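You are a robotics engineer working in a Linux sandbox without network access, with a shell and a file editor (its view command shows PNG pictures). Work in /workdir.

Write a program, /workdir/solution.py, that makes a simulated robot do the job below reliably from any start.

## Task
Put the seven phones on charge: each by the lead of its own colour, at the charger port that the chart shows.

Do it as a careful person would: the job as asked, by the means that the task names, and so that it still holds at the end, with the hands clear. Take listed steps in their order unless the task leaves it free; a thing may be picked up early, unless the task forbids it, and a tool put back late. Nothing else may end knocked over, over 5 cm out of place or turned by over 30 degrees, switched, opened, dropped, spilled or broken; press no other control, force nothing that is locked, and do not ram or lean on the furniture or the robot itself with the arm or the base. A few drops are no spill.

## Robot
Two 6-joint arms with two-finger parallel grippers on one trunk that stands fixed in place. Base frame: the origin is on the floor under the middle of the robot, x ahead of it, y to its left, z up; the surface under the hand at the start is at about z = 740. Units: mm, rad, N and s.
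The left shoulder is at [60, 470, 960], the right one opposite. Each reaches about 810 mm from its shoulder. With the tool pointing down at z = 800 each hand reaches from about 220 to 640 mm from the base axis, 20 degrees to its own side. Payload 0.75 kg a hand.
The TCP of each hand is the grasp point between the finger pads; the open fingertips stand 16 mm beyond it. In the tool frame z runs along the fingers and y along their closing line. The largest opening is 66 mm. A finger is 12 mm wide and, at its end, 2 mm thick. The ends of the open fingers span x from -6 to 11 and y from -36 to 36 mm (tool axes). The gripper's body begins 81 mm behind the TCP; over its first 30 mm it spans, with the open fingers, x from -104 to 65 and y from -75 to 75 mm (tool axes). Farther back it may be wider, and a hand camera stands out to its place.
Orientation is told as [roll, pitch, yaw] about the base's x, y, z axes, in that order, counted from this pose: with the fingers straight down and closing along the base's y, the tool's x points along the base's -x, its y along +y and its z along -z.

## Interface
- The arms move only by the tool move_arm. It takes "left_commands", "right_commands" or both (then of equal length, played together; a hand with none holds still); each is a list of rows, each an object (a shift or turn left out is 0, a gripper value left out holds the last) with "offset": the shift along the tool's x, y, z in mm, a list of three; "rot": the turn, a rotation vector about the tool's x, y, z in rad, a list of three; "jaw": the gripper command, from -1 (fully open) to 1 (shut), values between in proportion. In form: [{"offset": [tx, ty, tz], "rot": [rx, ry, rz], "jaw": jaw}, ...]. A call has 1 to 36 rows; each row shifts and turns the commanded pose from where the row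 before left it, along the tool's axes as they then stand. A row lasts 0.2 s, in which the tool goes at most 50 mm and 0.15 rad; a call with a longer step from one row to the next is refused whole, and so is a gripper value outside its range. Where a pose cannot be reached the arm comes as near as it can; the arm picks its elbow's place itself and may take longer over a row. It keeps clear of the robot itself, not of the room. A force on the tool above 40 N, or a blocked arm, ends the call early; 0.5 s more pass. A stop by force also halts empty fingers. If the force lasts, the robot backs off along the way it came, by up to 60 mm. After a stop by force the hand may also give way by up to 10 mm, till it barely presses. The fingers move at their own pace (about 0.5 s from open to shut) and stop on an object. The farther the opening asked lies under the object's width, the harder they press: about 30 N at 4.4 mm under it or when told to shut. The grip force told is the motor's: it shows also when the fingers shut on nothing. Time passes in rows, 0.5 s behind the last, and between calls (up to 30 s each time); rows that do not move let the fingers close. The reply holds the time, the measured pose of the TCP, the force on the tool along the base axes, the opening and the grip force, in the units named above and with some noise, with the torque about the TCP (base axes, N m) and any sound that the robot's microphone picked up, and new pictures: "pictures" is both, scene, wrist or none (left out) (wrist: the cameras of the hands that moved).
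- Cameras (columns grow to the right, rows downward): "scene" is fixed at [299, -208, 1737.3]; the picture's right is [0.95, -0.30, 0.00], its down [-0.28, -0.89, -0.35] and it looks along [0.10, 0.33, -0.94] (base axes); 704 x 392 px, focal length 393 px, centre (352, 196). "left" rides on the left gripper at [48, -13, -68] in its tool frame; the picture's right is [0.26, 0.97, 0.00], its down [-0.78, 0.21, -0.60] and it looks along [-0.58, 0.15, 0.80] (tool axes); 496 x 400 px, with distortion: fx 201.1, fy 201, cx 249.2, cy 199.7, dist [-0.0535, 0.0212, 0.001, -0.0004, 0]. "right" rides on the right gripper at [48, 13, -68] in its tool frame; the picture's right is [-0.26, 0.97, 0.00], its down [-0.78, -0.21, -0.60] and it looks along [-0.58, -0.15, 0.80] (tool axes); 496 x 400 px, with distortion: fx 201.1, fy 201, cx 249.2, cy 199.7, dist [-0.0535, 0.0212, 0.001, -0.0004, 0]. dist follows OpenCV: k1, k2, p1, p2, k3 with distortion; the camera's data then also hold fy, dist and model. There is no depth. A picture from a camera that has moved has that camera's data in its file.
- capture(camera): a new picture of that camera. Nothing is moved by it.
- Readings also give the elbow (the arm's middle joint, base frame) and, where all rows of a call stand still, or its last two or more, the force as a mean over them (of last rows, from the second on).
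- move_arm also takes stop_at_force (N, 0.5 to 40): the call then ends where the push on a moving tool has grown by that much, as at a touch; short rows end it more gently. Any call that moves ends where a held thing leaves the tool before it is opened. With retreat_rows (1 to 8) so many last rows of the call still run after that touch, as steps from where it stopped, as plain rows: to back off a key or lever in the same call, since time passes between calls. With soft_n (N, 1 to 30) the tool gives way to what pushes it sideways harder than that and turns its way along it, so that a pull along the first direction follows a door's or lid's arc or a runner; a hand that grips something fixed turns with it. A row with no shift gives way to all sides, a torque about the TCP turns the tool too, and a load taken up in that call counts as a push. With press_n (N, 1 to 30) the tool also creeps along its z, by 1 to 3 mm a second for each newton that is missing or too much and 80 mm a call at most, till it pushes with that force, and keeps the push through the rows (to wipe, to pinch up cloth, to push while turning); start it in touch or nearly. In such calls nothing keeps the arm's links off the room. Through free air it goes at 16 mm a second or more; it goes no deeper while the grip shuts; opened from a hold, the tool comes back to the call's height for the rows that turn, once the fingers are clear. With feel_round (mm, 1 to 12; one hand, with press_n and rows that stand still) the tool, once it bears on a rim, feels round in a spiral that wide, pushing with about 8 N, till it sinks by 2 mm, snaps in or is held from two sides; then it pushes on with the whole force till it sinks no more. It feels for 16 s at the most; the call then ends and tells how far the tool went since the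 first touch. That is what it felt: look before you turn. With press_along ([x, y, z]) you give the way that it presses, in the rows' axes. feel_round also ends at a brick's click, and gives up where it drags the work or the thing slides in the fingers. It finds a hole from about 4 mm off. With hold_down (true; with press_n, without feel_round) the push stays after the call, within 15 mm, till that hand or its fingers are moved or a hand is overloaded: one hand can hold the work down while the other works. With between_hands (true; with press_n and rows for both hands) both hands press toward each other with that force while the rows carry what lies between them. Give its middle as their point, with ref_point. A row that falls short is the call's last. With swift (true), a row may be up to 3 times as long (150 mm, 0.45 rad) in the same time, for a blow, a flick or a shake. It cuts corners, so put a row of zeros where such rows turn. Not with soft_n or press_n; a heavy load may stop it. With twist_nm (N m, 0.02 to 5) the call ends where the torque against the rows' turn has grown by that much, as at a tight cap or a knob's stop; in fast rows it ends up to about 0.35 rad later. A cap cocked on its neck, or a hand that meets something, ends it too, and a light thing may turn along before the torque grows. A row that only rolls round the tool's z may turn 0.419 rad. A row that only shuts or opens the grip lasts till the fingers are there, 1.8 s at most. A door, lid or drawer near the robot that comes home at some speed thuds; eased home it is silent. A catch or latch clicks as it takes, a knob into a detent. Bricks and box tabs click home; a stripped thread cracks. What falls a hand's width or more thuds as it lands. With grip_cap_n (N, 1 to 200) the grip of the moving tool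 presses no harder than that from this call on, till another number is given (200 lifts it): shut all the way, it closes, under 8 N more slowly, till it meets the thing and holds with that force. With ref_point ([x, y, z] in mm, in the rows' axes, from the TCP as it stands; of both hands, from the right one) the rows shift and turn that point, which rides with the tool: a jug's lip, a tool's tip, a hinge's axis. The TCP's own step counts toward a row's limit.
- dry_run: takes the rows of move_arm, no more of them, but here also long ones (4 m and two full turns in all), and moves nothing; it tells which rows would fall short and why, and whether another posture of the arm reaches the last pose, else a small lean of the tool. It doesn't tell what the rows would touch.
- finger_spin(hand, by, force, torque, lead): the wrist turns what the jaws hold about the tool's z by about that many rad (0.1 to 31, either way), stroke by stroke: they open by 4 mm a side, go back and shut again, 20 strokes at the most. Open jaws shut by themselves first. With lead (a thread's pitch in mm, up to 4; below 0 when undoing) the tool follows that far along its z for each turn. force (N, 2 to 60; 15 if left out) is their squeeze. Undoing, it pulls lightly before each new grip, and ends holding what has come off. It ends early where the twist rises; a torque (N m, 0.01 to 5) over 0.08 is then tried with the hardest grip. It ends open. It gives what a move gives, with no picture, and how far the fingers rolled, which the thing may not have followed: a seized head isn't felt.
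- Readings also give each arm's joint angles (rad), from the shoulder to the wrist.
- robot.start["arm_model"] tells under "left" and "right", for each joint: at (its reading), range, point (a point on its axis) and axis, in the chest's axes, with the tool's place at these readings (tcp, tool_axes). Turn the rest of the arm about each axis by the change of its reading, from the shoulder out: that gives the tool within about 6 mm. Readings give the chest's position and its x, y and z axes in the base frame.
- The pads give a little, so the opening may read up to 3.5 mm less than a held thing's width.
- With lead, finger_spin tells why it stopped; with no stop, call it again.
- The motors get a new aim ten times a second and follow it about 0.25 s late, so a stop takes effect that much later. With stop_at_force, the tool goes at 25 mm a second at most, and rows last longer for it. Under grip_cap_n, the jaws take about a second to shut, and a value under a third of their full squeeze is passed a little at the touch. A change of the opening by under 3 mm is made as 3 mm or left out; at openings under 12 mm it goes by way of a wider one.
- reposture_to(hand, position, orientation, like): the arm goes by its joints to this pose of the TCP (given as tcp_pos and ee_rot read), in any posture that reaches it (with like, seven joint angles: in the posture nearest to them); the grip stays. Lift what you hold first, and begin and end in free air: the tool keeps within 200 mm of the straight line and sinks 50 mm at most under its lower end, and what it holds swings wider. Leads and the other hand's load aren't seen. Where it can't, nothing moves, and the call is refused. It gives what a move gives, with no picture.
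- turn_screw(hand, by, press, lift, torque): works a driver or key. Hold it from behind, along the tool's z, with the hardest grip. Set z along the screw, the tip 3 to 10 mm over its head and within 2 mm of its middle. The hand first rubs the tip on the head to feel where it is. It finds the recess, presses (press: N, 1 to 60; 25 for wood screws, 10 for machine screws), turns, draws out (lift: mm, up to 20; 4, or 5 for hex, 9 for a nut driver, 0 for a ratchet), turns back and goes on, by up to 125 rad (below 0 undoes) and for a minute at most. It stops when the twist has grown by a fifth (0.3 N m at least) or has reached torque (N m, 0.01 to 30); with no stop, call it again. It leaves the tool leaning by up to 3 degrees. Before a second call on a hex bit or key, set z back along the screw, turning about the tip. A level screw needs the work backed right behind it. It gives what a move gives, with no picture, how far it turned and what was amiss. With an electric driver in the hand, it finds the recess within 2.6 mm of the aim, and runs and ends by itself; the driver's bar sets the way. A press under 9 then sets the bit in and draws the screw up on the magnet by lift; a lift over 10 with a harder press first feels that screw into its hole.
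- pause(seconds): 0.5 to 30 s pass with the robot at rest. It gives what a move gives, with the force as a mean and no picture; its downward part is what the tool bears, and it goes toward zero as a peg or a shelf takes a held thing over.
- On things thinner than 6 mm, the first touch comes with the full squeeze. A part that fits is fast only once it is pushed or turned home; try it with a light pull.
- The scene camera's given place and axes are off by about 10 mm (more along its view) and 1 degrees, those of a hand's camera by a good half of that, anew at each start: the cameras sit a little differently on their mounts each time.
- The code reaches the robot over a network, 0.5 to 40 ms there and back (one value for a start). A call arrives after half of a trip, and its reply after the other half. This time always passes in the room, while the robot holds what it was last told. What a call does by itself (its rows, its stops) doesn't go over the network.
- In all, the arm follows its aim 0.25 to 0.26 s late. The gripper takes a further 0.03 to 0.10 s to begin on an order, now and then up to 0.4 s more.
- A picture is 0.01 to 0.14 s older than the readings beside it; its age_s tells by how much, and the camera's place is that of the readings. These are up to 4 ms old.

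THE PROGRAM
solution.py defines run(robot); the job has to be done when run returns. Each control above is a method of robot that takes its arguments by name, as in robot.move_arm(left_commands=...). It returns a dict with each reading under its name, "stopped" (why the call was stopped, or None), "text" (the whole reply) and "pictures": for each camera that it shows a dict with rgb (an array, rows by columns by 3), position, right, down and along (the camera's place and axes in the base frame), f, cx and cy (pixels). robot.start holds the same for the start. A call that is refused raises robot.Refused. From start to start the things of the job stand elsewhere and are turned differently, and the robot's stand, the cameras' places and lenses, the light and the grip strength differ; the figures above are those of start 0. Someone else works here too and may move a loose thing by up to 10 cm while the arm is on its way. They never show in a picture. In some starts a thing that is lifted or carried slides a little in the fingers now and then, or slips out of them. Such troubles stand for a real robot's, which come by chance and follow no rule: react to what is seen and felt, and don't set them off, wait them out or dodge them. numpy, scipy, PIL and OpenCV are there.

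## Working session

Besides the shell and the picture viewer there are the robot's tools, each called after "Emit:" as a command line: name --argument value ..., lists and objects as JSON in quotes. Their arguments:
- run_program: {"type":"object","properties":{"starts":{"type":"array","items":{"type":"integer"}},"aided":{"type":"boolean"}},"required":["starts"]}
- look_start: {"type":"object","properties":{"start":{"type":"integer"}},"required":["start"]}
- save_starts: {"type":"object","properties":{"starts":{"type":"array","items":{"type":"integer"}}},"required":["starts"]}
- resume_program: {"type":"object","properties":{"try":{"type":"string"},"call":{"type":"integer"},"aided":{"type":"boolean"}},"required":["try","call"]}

Start 0 reads:
clock: 0.0
left_tcp_pos: [359.7, 212.3, 1004.0]
left_ee_rot: [0.012, 0.016, -0.002]
left_force: [0.1, 0.3, -0.7]
left_ft_torque: [-0.02, -0.04, 0.03]
left_opening: 65.9
left_grasp_force: 0.1
left_joint angles: [0.709, 0.145, 0.0, 1.574, 0.002, 1.443, 0.707]
left_elbow: [137.9, 403.1, 1248.1]
right_tcp_pos: [279.8, -72.3, 1070.4]
right_ee_rot: [-0.019, 0.011, 0.005]
right_force: [0.7, 0.4, 0.0]
right_ft_torque: [-0.05, -0.04, -0.03]
right_opening: 65.9
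right_grasp_force: 0.1
right_joint angles: [1.066, 0.367, 0.0, 1.033, 0.002, 1.765, 1.059]
right_elbow: [138.9, -327.1, 1219.1]
chest position: [-0.2, 0.1, 959.8]
chest axes: [[1.0, 0.0, 0.0], [0.0, 1.0, 0.0], [0.0, 0.0, 1.0]]
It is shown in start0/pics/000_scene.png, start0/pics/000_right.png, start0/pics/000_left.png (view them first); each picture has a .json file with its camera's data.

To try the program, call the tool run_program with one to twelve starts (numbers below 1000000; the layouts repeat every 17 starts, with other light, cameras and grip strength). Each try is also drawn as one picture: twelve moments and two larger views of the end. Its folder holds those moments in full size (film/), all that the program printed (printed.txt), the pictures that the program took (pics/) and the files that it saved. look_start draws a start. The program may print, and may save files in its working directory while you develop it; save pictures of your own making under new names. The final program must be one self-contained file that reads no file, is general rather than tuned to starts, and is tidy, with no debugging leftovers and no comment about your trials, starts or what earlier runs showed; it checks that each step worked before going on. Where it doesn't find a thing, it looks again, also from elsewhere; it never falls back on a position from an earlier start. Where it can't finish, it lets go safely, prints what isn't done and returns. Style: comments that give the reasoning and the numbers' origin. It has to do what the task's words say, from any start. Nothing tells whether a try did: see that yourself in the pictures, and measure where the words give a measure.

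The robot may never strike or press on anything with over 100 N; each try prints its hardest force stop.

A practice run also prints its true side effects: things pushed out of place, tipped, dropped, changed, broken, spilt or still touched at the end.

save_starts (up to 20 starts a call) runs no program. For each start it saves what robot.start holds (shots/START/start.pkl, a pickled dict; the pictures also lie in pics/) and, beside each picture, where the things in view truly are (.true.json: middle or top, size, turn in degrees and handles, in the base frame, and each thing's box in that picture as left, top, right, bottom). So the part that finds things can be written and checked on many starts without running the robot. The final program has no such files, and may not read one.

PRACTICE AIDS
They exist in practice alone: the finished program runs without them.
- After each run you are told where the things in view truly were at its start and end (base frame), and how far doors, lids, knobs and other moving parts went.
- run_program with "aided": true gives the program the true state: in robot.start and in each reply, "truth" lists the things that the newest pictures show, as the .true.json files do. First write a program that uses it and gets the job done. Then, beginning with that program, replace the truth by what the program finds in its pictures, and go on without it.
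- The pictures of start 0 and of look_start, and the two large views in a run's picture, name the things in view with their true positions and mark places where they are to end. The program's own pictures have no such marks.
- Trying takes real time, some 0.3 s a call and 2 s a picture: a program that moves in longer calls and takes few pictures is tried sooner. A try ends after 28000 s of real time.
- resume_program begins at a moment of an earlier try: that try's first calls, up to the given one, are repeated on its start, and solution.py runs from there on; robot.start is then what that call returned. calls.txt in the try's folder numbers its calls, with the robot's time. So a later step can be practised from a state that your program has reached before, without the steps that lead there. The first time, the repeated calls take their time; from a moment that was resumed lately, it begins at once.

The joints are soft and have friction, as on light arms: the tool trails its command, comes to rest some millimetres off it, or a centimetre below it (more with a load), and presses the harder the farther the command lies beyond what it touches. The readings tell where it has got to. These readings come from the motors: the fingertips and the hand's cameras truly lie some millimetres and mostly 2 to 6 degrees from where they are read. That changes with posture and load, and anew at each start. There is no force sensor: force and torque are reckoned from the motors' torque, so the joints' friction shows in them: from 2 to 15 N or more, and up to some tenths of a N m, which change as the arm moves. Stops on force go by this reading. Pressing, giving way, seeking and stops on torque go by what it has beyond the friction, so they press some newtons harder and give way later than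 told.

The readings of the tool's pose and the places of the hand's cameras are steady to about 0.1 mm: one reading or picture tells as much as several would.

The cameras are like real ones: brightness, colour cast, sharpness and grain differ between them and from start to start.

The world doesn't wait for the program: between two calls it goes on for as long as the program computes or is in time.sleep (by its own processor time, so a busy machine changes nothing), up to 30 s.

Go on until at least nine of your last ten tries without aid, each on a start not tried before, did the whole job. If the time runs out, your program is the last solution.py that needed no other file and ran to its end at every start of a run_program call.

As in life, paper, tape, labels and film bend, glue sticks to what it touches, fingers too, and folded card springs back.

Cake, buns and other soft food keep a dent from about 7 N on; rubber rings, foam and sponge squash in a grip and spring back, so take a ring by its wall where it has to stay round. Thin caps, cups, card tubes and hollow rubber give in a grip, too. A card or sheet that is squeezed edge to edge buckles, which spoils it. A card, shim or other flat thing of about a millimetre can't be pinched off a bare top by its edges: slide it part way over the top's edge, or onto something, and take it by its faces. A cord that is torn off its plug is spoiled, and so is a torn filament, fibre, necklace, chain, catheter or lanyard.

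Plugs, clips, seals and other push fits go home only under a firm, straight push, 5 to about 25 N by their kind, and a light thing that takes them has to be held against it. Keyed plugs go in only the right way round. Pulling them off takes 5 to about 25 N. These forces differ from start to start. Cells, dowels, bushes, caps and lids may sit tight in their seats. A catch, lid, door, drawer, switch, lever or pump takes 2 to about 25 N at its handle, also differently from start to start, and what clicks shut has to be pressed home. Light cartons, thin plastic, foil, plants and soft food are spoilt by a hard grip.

```bash
cd /workdir; ls -laR . | head -50; cat start0/pics/*.json; nproc; free -g; python3 -V
```

```text
.:
total 16
drwxr-xr-x  4 agent agent 4096 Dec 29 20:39 .
drwxr-xr-x 22 root  root  4096 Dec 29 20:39 ..
drwxr-xr-x  2 agent agent 4096 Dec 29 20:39 pics
drwxr-xr-x  3 agent agent 4096 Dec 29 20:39 start0

./pics:
total 8
drwxr-xr-x 2 agent agent 4096 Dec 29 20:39 .
drwxr-xr-x 4 agent agent 4096 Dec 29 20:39 ..

./start0:
total 12
drwxr-xr-x 3 agent agent 4096 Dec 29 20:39 .
drwxr-xr-x 4 agent agent 4096 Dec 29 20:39 ..
drwxr-xr-x 2 agent agent 4096 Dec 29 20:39 pics

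./start0/pics:
total 940
drwxr-xr-x 2 agent agent   4096 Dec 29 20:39 .
drwxr-xr-x 3 agent agent   4096 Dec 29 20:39 ..
-rw-r--r-- 1 agent agent    273 Jan  1  1970 000_left.json
-rw-r--r-- 1 agent agent 318186 Jan  1  1970 000_left.png
-rw-r--r-- 1 agent agent    274 Jan  1  1970 000_right.json
-rw-r--r-- 1 agent agent 253915 Jan  1  1970 000_right.png
-rw-r--r-- 1 agent agent    196 Jan  1  1970 000_scene.json
-rw-r--r-- 1 agent agent 364587 Jan  1  1970 000_scene.png
{"position": [312.8, 198.9, 1072.6], "right": [-0.2544, 0.967, 0.0153], "down": [0.7855, 0.1974, 0.5864], "along": [0.5641, 0.1613, -0.8098], "f": 201.1, "cx": 249.2, "cy": 199.7, "fy": 201.0, "dist": [-0.0535, 0.0212, 0.001, -0.0004, 0], "model": "radial", "age_s": 0.137}{"position": [233.0, -58.1, 1138.4], "right": [0.2514, 0.9677, -0.0209], "down": [0.783, -0.1907, 0.592], "along": [0.5689, -0.1653, -0.8056], "f": 201.1, "cx": 249.2, "cy": 199.7, "fy": 201.0, "dist": [-0.0535, 0.0212, 0.001, -0.0004, 0], "model": "radial", "age_s": 0.106}{"position": [299.0, -208.0, 1737.3], "right": [0.9541, -0.2994, 0.0], "down": [-0.2804, -0.8935, -0.3507], "along": [0.105, 0.3346, -0.9365], "f": 393.1, "cx": 352.0, "cy": 196.0, "age_s": 0.142}2
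               total        used        free      shared  buff/cache   available
Mem:               3           0           3           0           0           3
Swap:              0           0           0
Python 3.13.15
```

View /workdir/start0/pics/000_scene.png

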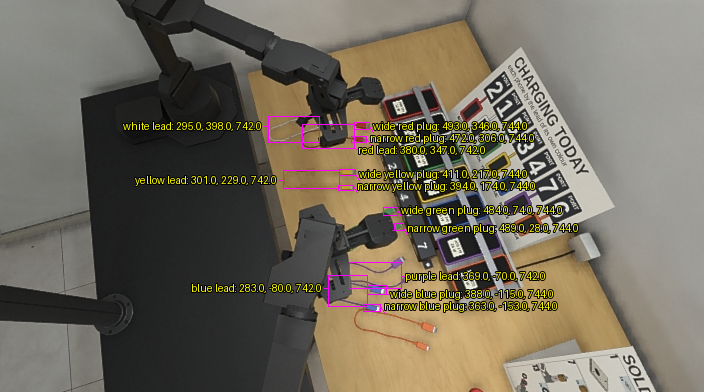

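View /workdir/start0/pics/000_left.png

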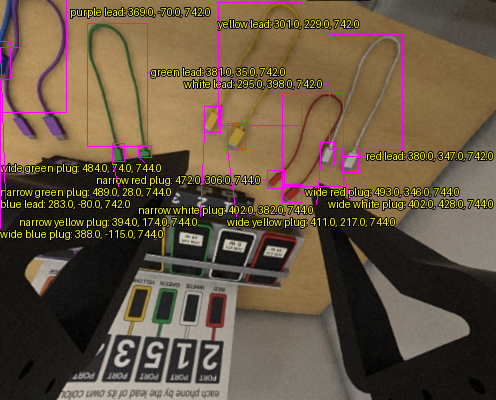

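View /workdir/start0/pics/000_right.png

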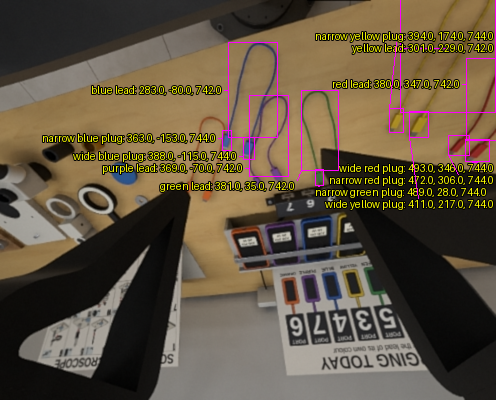

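Emit:
save_starts --starts '[0,1,2,3,4,5,6,7,8,9,10,11,12,13,14,15,16]'

```text
shots/0: start.pkl, pics/000_scene.true.json, pics/000_right.true.json, pics/000_left.true.json
shots/1: start.pkl, pics/000_scene.true.json, pics/000_right.true.json, pics/000_left.true.json
shots/2: start.pkl, pics/000_scene.true.json, pics/000_right.true.json, pics/000_left.true.json
shots/3: start.pkl, pics/000_scene.true.json, pics/000_right.true.json, pics/000_left.true.json
shots/4: start.pkl, pics/000_scene.true.json, pics/000_right.true.json, pics/000_left.true.json
shots/5: start.pkl, pics/000_scene.true.json, pics/000_right.true.json, pics/000_left.true.json
shots/6: start.pkl, pics/000_scene.true.json, pics/000_right.true.json, pics/000_left.true.json
shots/7: start.pkl, pics/000_scene.true.json, pics/000_right.true.json, pics/000_left.true.json
shots/8: start.pkl, pics/000_scene.true.json, pics/000_right.true.json, pics/000_left.true.json
shots/9: start.pkl, pics/000_scene.true.json, pics/000_right.true.json, pics/000_left.true.json
shots/10: start.pkl, pics/000_scene.true.json, pics/000_right.true.json, pics/000_left.true.json
shots/11: start.pkl, pics/000_scene.true.json, pics/000_right.true.json, pics/000_left.true.json
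shots/12: start.pkl, pics/000_scene.true.json, pics/000_right.true.json, pics/000_left.true.json
shots/13: start.pkl, pics/000_scene.true.json, pics/000_right.true.json, pics/000_left.true.json
shots/14: start.pkl, pics/000_scene.true.json, pics/000_right.true.json, pics/000_left.true.json
shots/15: start.pkl, pics/000_scene.true.json, pics/000_right.true.json, pics/000_left.true.json
shots/16: start.pkl, pics/000_scene.true.json, pics/000_right.true.json, pics/000_left.true.json
```

```bash
cd /workdir; ls -R shots/0; cat shots/0/pics/000_scene.true.json; python3 -c "
import pickle
s=pickle.load(open('shots/0/start.pkl','rb'))
for k,v in s.items():
    if k=='pictures':
        for c,p in v.items(): print(c,{a:(b if a!='rgb' else b.shape) for a,b in p.items()})
    else: print(k,repr(v))
"; pip list 2>/dev/null
```

```text
shots/0:
pics
start.pkl

shots/0/pics:
000_left.json
000_left.png
000_left.true.json
000_right.json
000_right.png
000_right.true.json
000_scene.json
000_scene.png
000_scene.true.json
{"time_s": 0.0, "things": [{"name": "red lead", "centre": [380.0, 347.0, 742.0], "corners": [[470.0, 357.0, 744.0], [320.0, 370.0, 742.0], [314.0, 333.0, 742.0], [451.0, 315.0, 744.0]], "top_z": 744.0, "box": [302, 124, 354, 148]}, {"name": "wide red plug", "centre": [493.0, 346.0, 744.0], "size": [17.0, 9.0, 37.0], "yaw": -115.0, "tilt": 90, "foot_top_z": [740.0, 749.0], "box": [354, 122, 369, 129]}, {"name": "narrow red plug", "centre": [472.0, 306.0, 744.0], "size": [13.0, 8.0, 32.0], "yaw": -115.0, "tilt": 90, "foot_top_z": [740.0, 748.0], "box": [351, 136, 366, 142]}, {"name": "white lead", "centre": [295.0, 398.0, 742.0], "corners": [[379.0, 380.0, 744.0], [376.0, 426.0, 744.0], [228.0, 411.0, 742.0], [229.0, 378.0, 742.0]], "top_z": 744.0, "box": [268, 116, 319,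 142]}, {"name": "wide white plug", "centre": [402.0, 428.0, 744.0], "size": [17.0, 9.0, 37.0], "yaw": -87.0, "tilt": 90, "foot_top_z": [740.0, 749.0]}, {"name": "narrow white plug", "centre": [402.0, 382.0, 744.0], "size": [13.0, 8.0, 32.0], "yaw": -87.0, "tilt": 90, "foot_top_z": [740.0, 748.0]}, {"name": "green lead", "centre": [381.0, 35.0, 742.0], "corners": [[466.0, 24.0, 744.0], [459.0, 70.0, 744.0], [313.0, 41.0, 742.0], [317.0, 9.0, 742.0]], "top_z": 744.0}, {"name": "wide green plug", "centre": [484.0, 74.0, 744.0], "size": [17.0, 9.0, 37.0], "yaw": -81.0, "tilt": 90, "foot_top_z": [740.0, 749.0], "box": [383, 207, 397, 215]}, {"name": "narrow green plug", "centre": [489.0, 28.0, 744.0], "size": [13.0, 8.0, 32.0], "yaw": -81.0, "tilt": 90, "foot_top_z": [740.0, 748.0], "box": [394, 223, 403, 230]}, {"name": "yellow lead", "centre": [301.0, 229.0, 742.0], "corners": [[387.0, 225.0, 744.0], [243.0, 265.0, 742.0], [233.0, 230.0, 742.0], [372.0, 181.0, 744.0]], "top_z": 744.0, "box": [283, 170, 339, 188]}, {"name": "wide yellow plug", "centre": [411.0, 217.0, 744.0], "size": [17.0, 9.0, 37.0], "yaw": -108.0, "tilt": 90, "foot_top_z": [740.0, 749.0], "box": [339, 169, 355, 175]}, {"name": "narrow yellow plug", "centre": [394.0, 174.0, 744.0], "size": [13.0, 8.0, 32.0], "yaw": -108.0, "tilt": 90, "foot_top_z": [740.0, 748.0], "box": [338, 185, 353, 190]}, {"name": "blue lead", "centre": [283.0, -80.0, 742.0], "corners": [[366.0, -102.0, 744.0], [238.0, -33.0, 742.0], [219.0, -64.0, 742.0], [343.0, -141.0, 744.0]], "top_z": 744.0, "box": [328, 275, 367, 306]}, {"name": "wide blue plug", "centre": [388.0, -115.0, 744.0], "size": [17.0, 9.0, 37.0], "yaw": -120.0, "tilt": 90, "foot_top_z": [740.0, 749.0], "box": [367, 285, 386, 294]}, {"name": "narrow blue plug", "centre":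 [363.0, -153.0, 744.0], "size": [13.0, 8.0, 32.0], "yaw": -120.0, "tilt": 90, "foot_top_z": [740.0, 748.0], "box": [363, 304, 380, 311]}, {"name": "purple lead", "centre": [369.0, -70.0, 742.0], "corners": [[436.0, -71.0, 744.0], [311.0, -26.0, 742.0], [304.0, -52.0, 742.0], [450.0, -115.0, 744.0]], "top_z": 744.0, "box": [349, 262, 401, 288]}]}stopped None
text 'clock: 0.0\nleft_tcp_pos: [359.7, 212.3, 1004.0]\nleft_ee_rot: [0.012, 0.016, -0.002]\nleft_force: [0.1, 0.3, -0.7]\nleft_ft_torque: [-0.02, -0.04, 0.03]\nleft_opening: 65.9\nleft_grasp_force: 0.1\nleft_joint angles: [0.709, 0.145, 0.0, 1.574, 0.002, 1.443, 0.707]\nleft_elbow: [137.9, 403.1, 1248.1]\nright_tcp_pos: [279.8, -72.3, 1070.4]\nright_ee_rot: [-0.019, 0.011, 0.005]\nright_force: [0.7, 0.4, 0.0]\nright_ft_torque: [-0.05, -0.04, -0.03]\nright_opening: 65.9\nright_grasp_force: 0.1\nright_joint angles: [1.066, 0.367, 0.0, 1.033, 0.002, 1.765, 1.059]\nright_elbow: [138.9, -327.1, 1219.1]\nchest position: [-0.2, 0.1, 959.8]\nchest axes: [[1.0, 0.0, 0.0], [0.0, 1.0, 0.0], [0.0, 0.0, 1.0]]'
clock 0.0
left_tcp_pos [359.7, 212.3, 1004.0]
left_ee_rot [0.012, 0.016, -0.002]
left_force [0.1, 0.3, -0.7]
left_ft_torque [-0.02, -0.04, 0.03]
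left_opening 65.9
left_grasp_force 0.1
left_joint angles [0.709, 0.145, 0.0, 1.574, 0.002, 1.443, 0.707]
left_elbow [137.9, 403.1, 1248.1]
right_tcp_pos [279.8, -72.3, 1070.4]
right_ee_rot [-0.019, 0.011, 0.005]
right_force [0.7, 0.4, 0.0]
right_ft_torque [-0.05, -0.04, -0.03]
right_opening 65.9
right_grasp_force 0.1
right_joint angles [1.066, 0.367, 0.0, 1.033, 0.002, 1.765, 1.059]
right_elbow [138.9, -327.1, 1219.1]
chest position [-0.2, 0.1, 959.8]
chest axes [[1.0, 0.0, 0.0], [0.0, 1.0, 0.0], [0.0, 0.0, 1.0]]
scene {'position': array([ 299. , -208. , 1737.3]), 'right': array([ 0.9541, -0.2994,  0.    ]), 'down': array([-0.2804, -0.8935, -0.3507]), 'along': array([ 0.105 ,  0.3346, -0.9365]), 'f': 393.1, 'cx': 352.0, 'cy': 196.0, 'age_s': 0.142, 'rgb': (392, 704, 3)}
right {'position': array([ 233. ,  -58.1, 1138.4]), 'right': array([ 0.2514,  0.9677, -0.0209]), 'down': array([ 0.783 , -0.1907,  0.592 ]), 'along': array([ 0.5689, -0.1653, -0.8056]), 'f': 201.1, 'cx': 249.2, 'cy': 199.7, 'fy': 201.0, 'dist': array([-0.0535,  0.0212,  0.001 , -0.0004,  0.    ]), 'model': 'radial', 'age_s': 0.106, 'rgb': (400, 496, 3)}
left {'position': array([ 312.8,  198.9, 1072.6]), 'right': array([-0.2544,  0.967 ,  0.0153]), 'down': array([0.7855, 0.1974, 0.5864]), 'along': array([ 0.5641,  0.1613, -0.8098]), 'f': 201.1, 'cx': 249.2, 'cy': 199.7, 'fy': 201.0, 'dist': array([-0.0535,  0.0212,  0.001 , -0.0004,  0.    ]), 'model': 'radial', 'age_s': 0.137, 'rgb': (400, 496, 3)}
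arm_model {'left': {'at': [0.70913, 0.14556, 0.0, 1.57394, 0.00209, 1.44304, 0.70686], 'range': [[-3.05433, 3.05433], [-1.81514, 1.22173], [0.0, 0.0], [0.03491, 3.10669], [-3.05433, 3.05433], [-1.8326, 2.19911], [-3.05433, 3.05433]], 'point': [[60.0, 470.0, -48.1], [60.0, 470.0, 0.0], [60.0, 470.0, 0.0], [137.7, 403.3, 288.2], [287.9, 274.5, 258.6], [362.9, 210.1, 243.8], [361.1, 211.4, 139.1]], 'axis': [[0.0, 0.0, -1.0], [0.6511, 0.759, 0.0], [0.0, 0.0, 0.0], [0.6511, 0.759, 0.0], [-0.7506, 0.644, 0.148], [0.6509, 0.7592, -0.0021], [0.0171, -0.0119, 0.9998]], 'slides': [False, False, False, False, False, False, False], 'tcp': [359.6, 212.5, 44.1], 'tool_axes': [[-0.9999, 0.001, 0.0163], [0.0011, 0.9999, 0.0119], [-0.0163, 0.0119, -0.9998]]}, 'right': {'at': [1.06587, 0.36652, 0.0, 1.03236, 0.00105, 1.7647, 1.06011], 'range': [[-3.05433, 3.05433], [-1.81514, 1.22173], [0.0, 0.0], [0.03491, 3.10669], [-3.05433, 3.05433], [-1.8326, 2.19911], [-3.05433, 3.05433]], 'point': [[60.0, -470.0, -48.0], [60.0, -470.0, 0.0], [60.0, -470.0, 0.0], [138.9, -327.3, 258.7], [234.2, -154.8, 293.0], [281.9, -68.6, 310.1], [280.7, -70.6, 205.4]], 'axis': [[0.0, 0.0, 1.0], [-0.8752, 0.4838, 0.0], [0.0, 0.0, 0.0], [-0.8752, 0.4838, 0.0], [0.4767, 0.8623, 0.1711], [-0.8753, 0.4836, 0.001], [-0.0115, -0.0188, -0.9998]], 'slides': [False, False, False, False, False, False, False], 'tcp': [279.7, -72.3, 110.4], 'tool_axes': [[-0.9999, -0.0051, 0.0108], [-0.0053, 0.9998, -0.0187], [-0.0107, -0.0188, -0.9998]]}}
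```

```bash
cd /workdir; mkdir -p v; python3 -c "
import cv2,numpy as np
for s in [0,1,2,3]:
    im=cv2.imread(f'shots/{s}/pics/000_scene.png')
    cv2.imwrite(f'v/scene{s}.png',cv2.resize(im,None,fx=2.5,fy=2.5,interpolation=cv2.INTER_CUBIC))
ims=[cv2.imread(f'shots/{s}/pics/000_scene.png') for s in range(17)]+[np.zeros((392,704,3),np.uint8)]
for k in range(2):
    cv2.imwrite(f'v/all{k}.png',np.vstack([np.hstack(ims[k*9+3*i:k*9+3*i+3]) for i in range(3)]))
"; python3 -c "import scipy,cv2,PIL,numpy;print(scipy.__version__,cv2.__version__,PIL.__version__,numpy.__version__)"; fc-list | head; python3 -c "import matplotlib"; python3 -c "import mujoco"; python3 -c "import torch"; which gcc g++
```

```text
1.16.1 4.12.0 12.3.0 2.3.5bash: fc-list: command not found
Traceback (most recent call last):
  File "<string>", line 1, in <module>
    import matplotlib
ModuleNotFoundError: No module named 'matplotlib'
Traceback (most recent call last):
  File "<string>", line 1, in <module>
    import torch
ModuleNotFoundError: No module named 'torch'
which: no gcc in (/usr/local/sbin:/usr/local/bin:/usr/sbin:/usr/bin:/sbin:/bin)
which: no g++ in (/usr/local/sbin:/usr/local/bin:/usr/sbin:/usr/bin:/sbin:/bin)
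```

View /workdir/v/scene0.png

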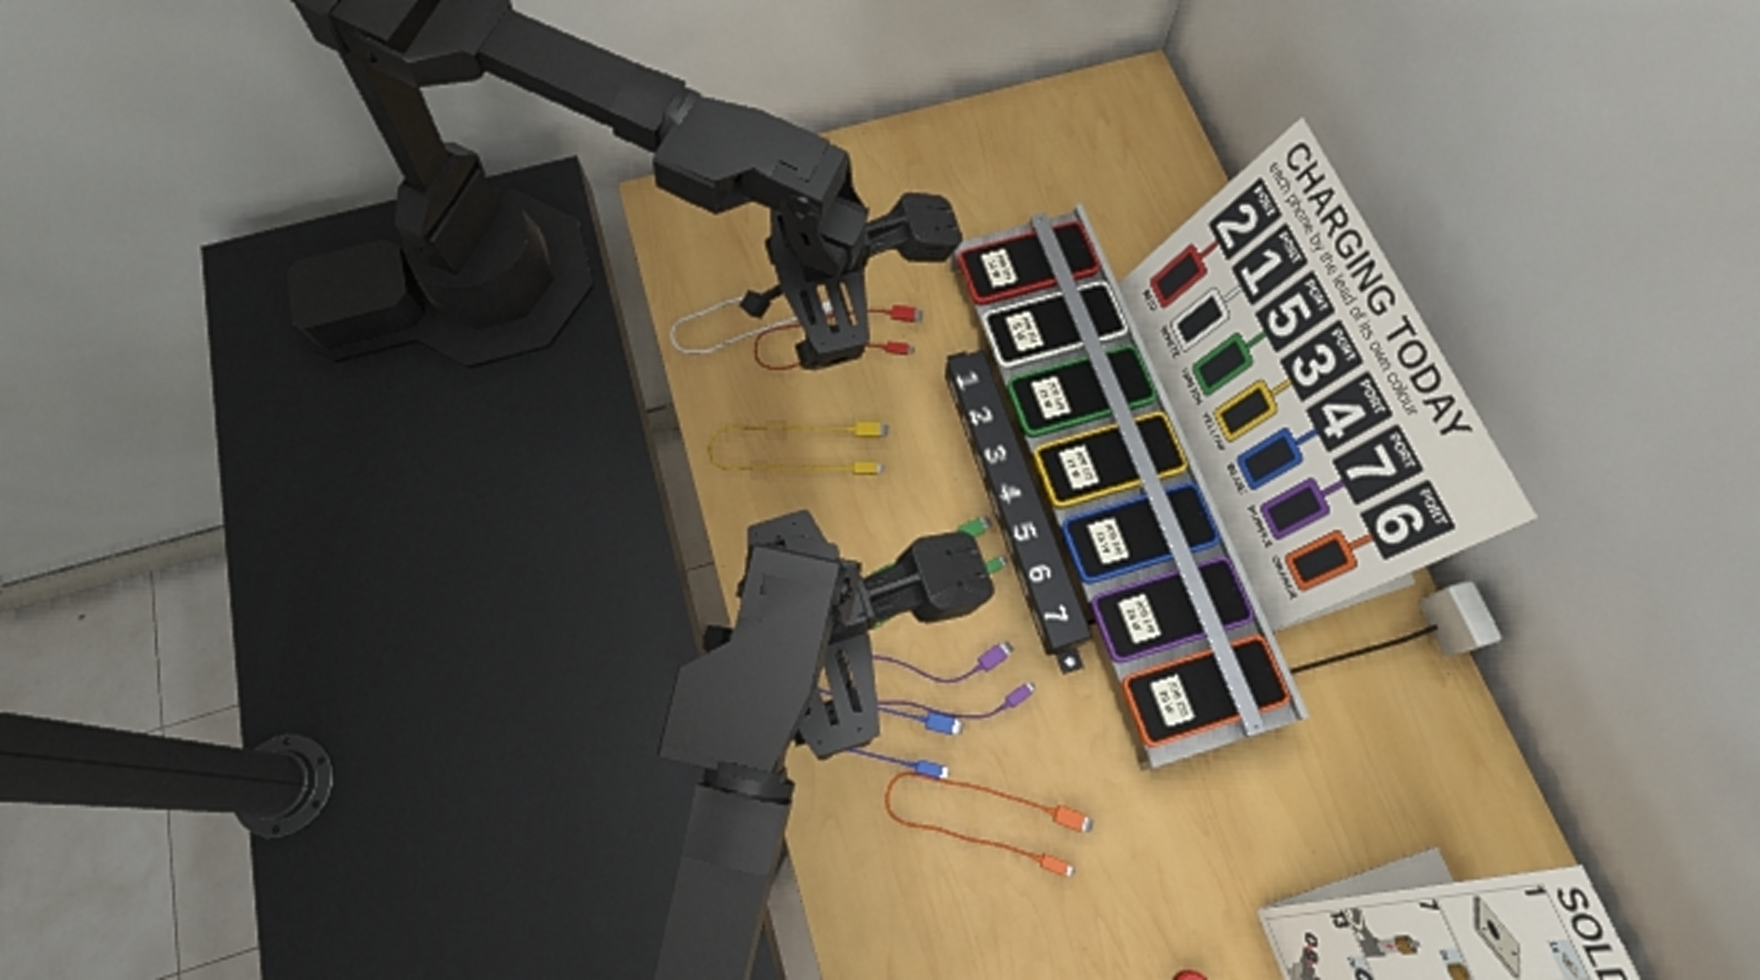

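View /workdir/v/all0.png

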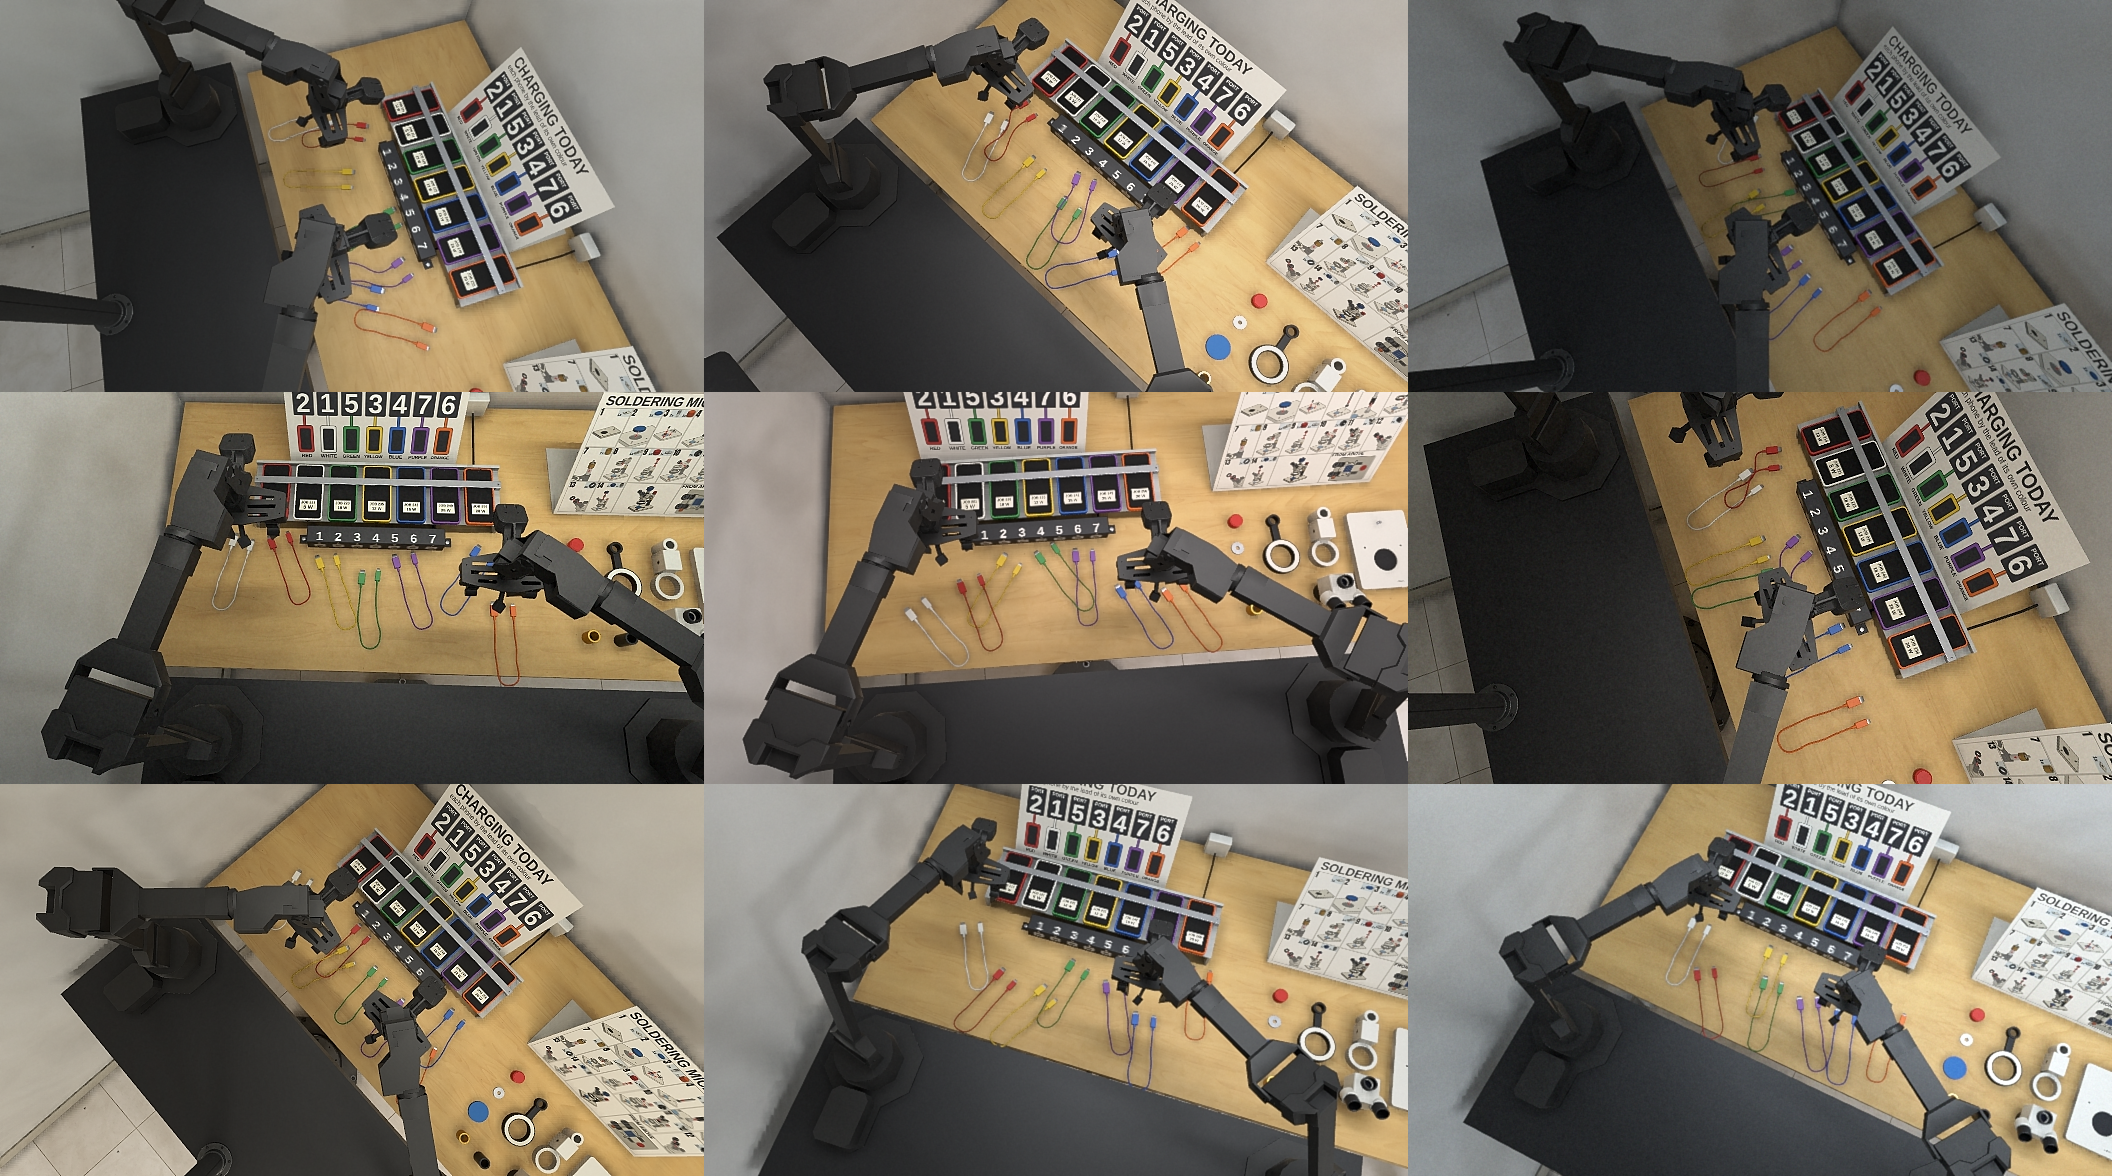

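View /workdir/v/all1.png

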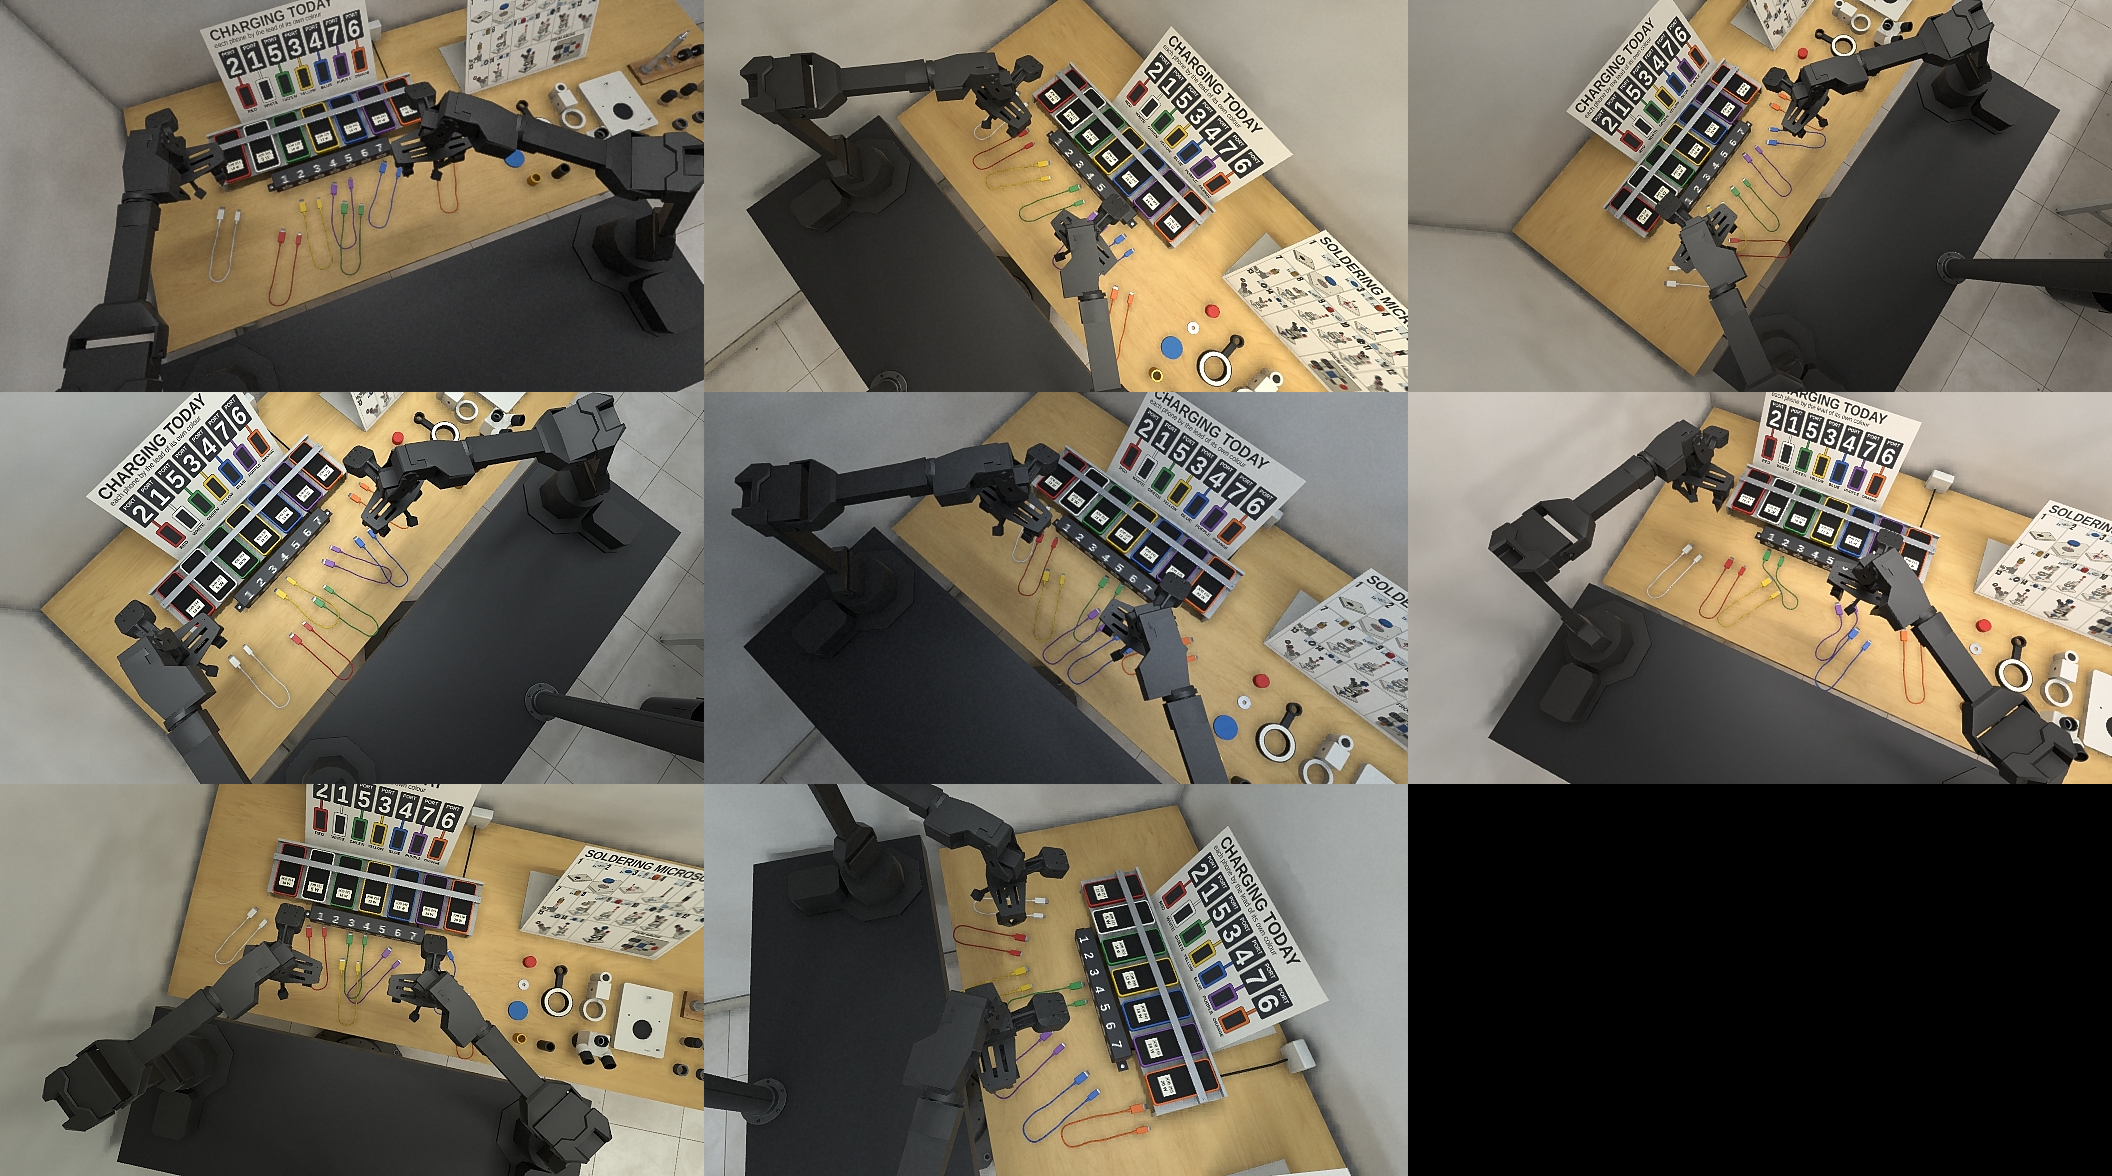

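```bash
cd /workdir; python3 -c "
import json,pickle
names=set()
for s in range(17):
    T={}
    for c in ['scene','left','right']:
        j=json.load(open(f'shots/{s}/pics/000_{c}.true.json'))
        for t in j['things']: T[t['name']]=t
        if set(j)-{'time_s','things'}: print(j.keys())
    names|=set(T)
    st=pickle.load(open(f'shots/{s}/start.pkl','rb'))
    print('---',s,st['left_tcp_pos'],st['right_tcp_pos'],st['chest position'],st['pictures']['scene']['position'],st['pictures']['scene']['f'],st['pictures']['left']['f'],st['pictures']['right']['f'],st['arm_model']['left']['point'][1],st['arm_model']['right']['point'][1])
    for n,t in T.items():
        if 'plug' in n: print('   ',n,t['centre'],t['yaw'],t['tilt'])
        elif 'lead' not in n: print(t)
print(names)
" | head -150
```

```text
--- 0 [359.7, 212.3, 1004.0] [279.8, -72.3, 1070.4] [-0.2, 0.1, 959.8] [ 299.  -208.  1737.3] 393.1 201.1 201.1 [60.0, 470.0, 0.0] [60.0, -470.0, 0.0]
    wide red plug [493.0, 346.0, 744.0] -115.0 90
    narrow red plug [472.0, 306.0, 744.0] -115.0 90
    wide white plug [402.0, 428.0, 744.0] -87.0 90
    narrow white plug [402.0, 382.0, 744.0] -87.0 90
    wide green plug [484.0, 74.0, 744.0] -81.0 90
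    narrow green plug [489.0, 28.0, 744.0] -81.0 90
    wide yellow plug [411.0, 217.0, 744.0] -108.0 90
    narrow yellow plug [394.0, 174.0, 744.0] -108.0 90
    wide blue plug [388.0, -115.0, 744.0] -120.0 90
    narrow blue plug [363.0, -153.0, 744.0] -120.0 90
--- 1 [398.7, 291.0, 1075.8] [337.6, -100.3, 1000.2] [-0.0, 0.1, 960.4] [  88.1 -141.4 2047.8] 538.5 201.1 201.1 [60.0, 470.0, 0.0] [60.0, -470.0, 0.0]
    wide red plug [520.0, 365.0, 744.0] -104.0 90
    narrow red plug [506.0, 321.0, 744.0] -105.0 90
    wide white plug [427.0, 403.0, 744.0] -70.0 90
    narrow white plug [440.0, 359.0, 744.0] -70.0 90
    wide green plug [388.0, 100.0, 744.0] -80.0 90
    narrow green plug [395.0, 54.0, 744.0] -80.0 90
    wide yellow plug [412.0, 239.0, 744.0] -91.0 90
    narrow yellow plug [409.0, 193.0, 744.0] -91.0 90
    wide blue plug [379.0, -81.0, 744.0] -123.0 90
    narrow blue plug [352.0, -118.0, 744.0] -123.0 90
--- 2 [359.6, 213.2, 1037.8] [285.9, -30.5, 1036.4] [0.1, 0.0, 959.9] [ 231.1 -154.  1726.4] 369.5 201.1 201.1 [60.0, 470.0, 0.0] [60.0, -470.0, 0.0]
    wide red plug [449.0, 303.0, 744.0] -99.0 90
    narrow red plug [440.0, 258.0, 744.0] -99.0 90
    wide white plug [485.0, 460.0, 744.0] -54.0 90
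    wide green plug [488.0, 154.0, 744.0] -104.0 90
    wide yellow plug [395.0, 200.0, 744.0] -85.0 90
    narrow yellow plug [390.0, 154.0, 744.0] -85.0 88
    wide blue plug [401.0, -78.0, 744.0] -74.0 90
    narrow blue plug [412.0, -123.0, 744.0] -74.0 90
    wide purple plug [397.0, 12.0, 744.0] -81.0 90
    narrow purple plug [402.0, -34.0, 744.0] -81.0 90
--- 3 [419.2, 369.8, 1059.0] [345.4, -64.7, 989.8] [0.1, -0.0, 960.0] [ 144.4  184.6 1741.8] 418.8 201.1 201.1 [60.0, 470.0, 0.0] [60.0, -470.0, 0.0]
    wide red plug [521.0, 403.0, 744.0] -67.0 90
    narrow red plug [537.0, 359.0, 744.0] -67.0 90
    wide white plug [525.0, 498.0, 744.0] -104.0 90
    narrow white plug [512.0, 454.0, 744.0] -104.0 90
    wide green plug [435.0, 172.0, 744.0] -94.0 90
    narrow green plug [442.0, 132.0, 744.0] -95.0 90
    wide yellow plug [471.0, 279.0, 744.0] -67.0 90
    narrow yellow plug [479.0, 236.0, 744.0] -73.0 90
    wide blue plug [511.0, -113.0, 744.0] -124.0 90
    narrow blue plug [484.0, -150.0, 744.0] -124.0 90
--- 4 [424.9, 318.0, 1020.6] [345.3, -66.3, 961.9] [0.1, -0.1, 960.1] [ 175.5  136.7 1804.8] 433.4 201.1 201.1 [60.0, 470.0, 0.0] [60.0, -470.0, 0.0]
    wide red plug [409.0, 346.0, 745.0] -72.0 88
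    narrow red plug [423.0, 297.0, 744.0] -71.0 88
    wide white plug [347.0, 472.0, 744.0] -53.0 90
    narrow white plug [374.0, 434.0, 744.0] -53.0 90
    wide green plug [470.0, 147.0, 744.0] -59.0 90
    narrow green plug [492.0, 107.0, 744.0] -60.0 90
    wide yellow plug [471.0, 241.0, 744.0] -123.0 90
    narrow yellow plug [444.0, 203.0, 744.0] -124.0 90
    wide blue plug [370.0, -48.0, 744.0] -62.0 90
    narrow blue plug [389.0, -89.0, 744.0] -62.0 90
--- 5 [341.5, 242.4, 1087.6] [347.5, -54.2, 981.3] [-0.0, -0.1, 960.1] [ 293.6 -144.3 1730.2] 459.1 201.1 201.1 [60.0, 470.0, 0.0] [60.0, -470.0, 0.0]
    wide red plug [498.0, 376.0, 744.0] -103.0 90
    narrow red plug [486.0, 332.0, 744.0] -103.0 90
    wide white plug [417.0, 340.0, 744.0] -73.0 90
    narrow white plug [428.0, 295.0, 744.0] -73.0 90
    wide green plug [387.0, 96.0, 744.0] -97.0 90
    narrow green plug [378.0, 51.0, 744.0] -97.0 90
    wide yellow plug [386.0, 176.0, 744.0] -88.0 90
    narrow yellow plug [385.0, 130.0, 744.0] -88.0 90
    wide blue plug [481.0, -72.0, 744.0] -85.0 90
    narrow blue plug [483.0, -118.0, 744.0] -85.0 90
--- 6 [349.3, 230.5, 1035.0] [348.7, -42.9, 997.2] [0.1, 0.1, 960.0] [ 296.4   36.5 1758.7] 342.0 201.1 201.1 [60.0, 470.0, 0.0] [60.0, -470.0, 0.0]
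    wide red plug [484.0, 220.0, 744.0] -88.0 90
    narrow red plug [482.0, 174.0, 744.0] -88.0 90
    wide white plug [462.0, 466.0, 744.0] -74.0 90
    narrow white plug [472.0, 421.0, 744.0] -74.0 90
    wide green plug [431.0, 93.0, 744.0] -84.0 90
    narrow green plug [434.0, 47.0, 744.0] -84.0 90
    wide yellow plug [411.0, 198.0, 745.0] -107.0 88
    narrow yellow plug [396.0, 151.0, 744.0] -112.0 87
    wide blue plug [513.0, -150.0, 744.0] -82.0 90
    narrow blue plug [517.0, -196.0, 744.0] -82.0 90
--- 7 [462.0, 353.8, 984.1] [345.5, -63.6, 961.9] [-0.2, 0.0, 960.0] [ -85.7   -5.  2030.4] 538.5 201.1 201.1 [60.0, 470.0, 0.0] [60.0, -470.0, 0.0]
    wide red plug [381.0, 294.0, 744.0] -113.0 90
    narrow red plug [361.0, 252.0, 744.0] -113.0 90
    wide white plug [476.0, 430.0, 744.0] -64.0 90
    narrow white plug [494.0, 388.0, 744.0] -64.0 90
    wide green plug [459.0, 124.0, 744.0] -104.0 90
    narrow green plug [445.0, 80.0, 744.0] -104.0 90
    wide yellow plug [370.0, 177.0, 744.0] -120.0 90
    narrow yellow plug [342.0, 139.0, 744.0] -119.0 87
    wide blue plug [367.0, -72.0, 744.0] -81.0 90
    narrow blue plug [371.0, -118.0, 744.0] -81.0 90
--- 8 [420.8, 282.2, 998.3] [339.9, -90.6, 988.3] [0.0, -0.1, 960.2] [  68.3  -36.2 2055.4] 521.4 201.1 201.1 [60.0, 470.0, 0.0] [60.0, -470.0, 0.0]
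    wide red plug [326.0, 295.0, 744.0] -56.0 90
    narrow red plug [350.0, 256.0, 744.0] -56.0 90
    wide white plug [452.0, 372.0, 744.0] -89.0 90
    narrow white plug [451.0, 326.0, 744.0] -89.0 90
    wide green plug [380.0, 123.0, 744.0] -80.0 90
    narrow green plug [385.0, 78.0, 744.0] -80.0 90
    wide yellow plug [463.0, 148.0, 744.0] -88.0 90
    narrow yellow plug [463.0, 102.0, 744.0] -88.0 90
    wide blue plug [382.0, -85.0, 744.0] -76.0 90
    narrow blue plug [391.0, -130.0, 744.0] -76.0 90
--- 9 [460.2, 378.1, 1012.3] [346.7, -61.7, 1029.5] [-0.0, -0.1, 960.2] [ 108.9  175.3 1708.5] 367.5 201.1 201.1 [60.0, 470.0, 0.0] [60.0, -470.0, 0.0]
    wide red plug [389.0, 282.0, 744.0] -117.0 90
    narrow red plug [366.0, 242.0, 744.0] -117.0 90
    wide white plug [505.0, 420.0, 744.0] -114.0 90
    narrow white plug [484.0, 379.0, 744.0] -114.0 90
    wide green plug [407.0, 99.0, 744.0] -113.0 90
    narrow green plug [387.0, 58.0, 744.0] -113.0 90
    wide yellow plug [450.0, 206.0, 744.0] -97.0 90
    narrow yellow plug [442.0, 160.0, 744.0] -97.0 90
    wide blue plug [483.0, -45.0, 744.0] -125.0 90
    narrow blue plug [455.0, -81.0, 744.0] -125.0 90
--- 10 [403.4, 283.0, 995.8] [346.9, -51.7, 961.3] [-0.1, 0.1, 959.9] [ 248.9  -57.7 1765.4] 352.8 201.1 201.1 [60.0, 470.0, 0.0] [60.0, -470.0, 0.0]
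    wide red plug [473.0, 332.0, 744.0] -102.0 90
    narrow red plug [461.0, 288.0, 744.0] -102.0 90
    narrow white plug [533.0, 400.0, 744.0] -88.0 90
    wide green plug [476.0, 96.0, 744.0] -111.0 90
    narrow green plug [458.0, 54.0, 744.0] -111.0 90
    wide yellow plug [455.0, 215.0, 744.0] -120.0 90
    narrow yellow plug [430.0, 176.0, 744.0] -120.0 90
    wide blue plug [476.0, -101.0, 744.0] -97.0 90
    narrow blue plug [469.0, -146.0, 744.0] -97.0 90
    wide purple plug [461.0, 0.0, 744.0] -85.0 90
--- 11 [352.3, 323.8, 1032.1] [347.7, -49.0, 986.2] [-0.0, 0.0, 959.9] [ 235.6  281.3 1768. ] 330.2 201.1 201.1 [60.0, 470.0, 0.0] [60.0, -470.0, 0.0]
    wide red plug [320.0, 335.0, 744.0] -56.0 90
    narrow red plug [345.0, 295.0, 744.0] -56.0 90
    wide white plug [423.0, 512.0, 744.0] -58.0 90
    narrow white plug [446.0, 472.0, 744.0] -58.0 90
    wide green plug [436.0, 166.0, 744.0] -105.0 90
    narrow green plug [422.0, 122.0, 744.0] -105.0 90
    wide yellow plug [461.0, 263.0, 744.0] -123.0 90
    narrow yellow plug [433.0, 226.0, 744.0] -123.0 90
    wide blue plug [433.0, -35.0, 744.0] -60.0 90
    narrow blue plug [454.0, -76.0, 744.0] -60.0 90
--- 12 [429.7, 404.4, 1032.6] [348.3, -48.9, 1012.7] [0.2, 0.1, 960.1] [ 242.1  233.9 1726.4] 352.0 201.1 201.1 [60.0, 470.0, 0.0] [60.0, -470.0, 0.0]
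    wide red plug [359.0, 284.0, 744.0] -90.0 90
    narrow red plug [357.0, 238.0, 744.0] -90.0 90
    wide white plug [443.0, 435.0, 744.0] -95.0 90
    narrow white plug [436.0, 390.0, 744.0] -95.0 90
    wide green plug [380.0, 170.0, 744.0] -84.0 90
    narrow green plug [383.0, 124.0, 744.0] -84.0 90
    wide yellow plug [474.0, 221.0, 744.0] -84.0 90
    narrow yellow plug [477.0, 175.0, 744.0] -84.0 90
    wide blue plug [408.0, -37.0, 745.0] -98.0 89
    narrow blue plug [398.0, -80.0, 744.0] -101.0 90
--- 13 [355.1, 220.4, 1058.8] [338.5, -96.9, 1004.5] [-0.2, -0.2, 960.0] [ 161.9  -63.  1728.1] 368.6 201.1 201.1 [60.0, 470.0, 0.0] [60.0, -470.0, 0.0]
    wide red plug [468.0, 280.0, 744.0] -70.0 90
    narrow red plug [482.0, 236.0, 744.0] -70.0 90
    wide white plug [530.0, 364.0, 744.0] -68.0 90
    narrow white plug [545.0, 320.0, 744.0] -68.0 90
    wide green plug [481.0, 56.0, 744.0] -84.0 90
    narrow green plug [492.0, 11.0, 744.0] -81.0 90
```

Emit:
look_start --start 3

```text
clock: 0.0
left_tcp_pos: [419.2, 369.8, 1059.0]
left_ee_rot: [0.006, 0.019, -0.002]
left_force: [-0.3, 0.1, -0.1]
left_ft_torque: [-0.02, 0.04, 0.03]
left_opening: 65.9
left_grasp_force: 0.0
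left_joint angles: [0.272, 0.058, 0.0, 1.504, 0.0, 1.6, 0.269]
left_elbow: [134.1, 449.2, 1256.1]
right_tcp_pos: [345.4, -64.7, 989.8]
right_ee_rot: [-0.019, 0.014, 0.007]
right_force: [0.3, 0.3, 0.2]
right_ft_torque: [0.01, 0.0, -0.02]
right_opening: 65.9
right_grasp_force: 0.1
right_joint angles: [0.956, 0.518, 0.0, 1.056, 0.0, 1.59, 0.949]
right_elbow: [174.8, -306.1, 1191.0]
chest position: [0.1, -0.0, 960.0]
chest axes: [[1.0, 0.0, 0.0], [0.0, 1.0, 0.0], [0.0, 0.0, 1.0]]
pictures: runs/002_start3/pics/000_scene.png, runs/002_start3/pics/000_right.png, runs/002_start3/pics/000_left.png
```

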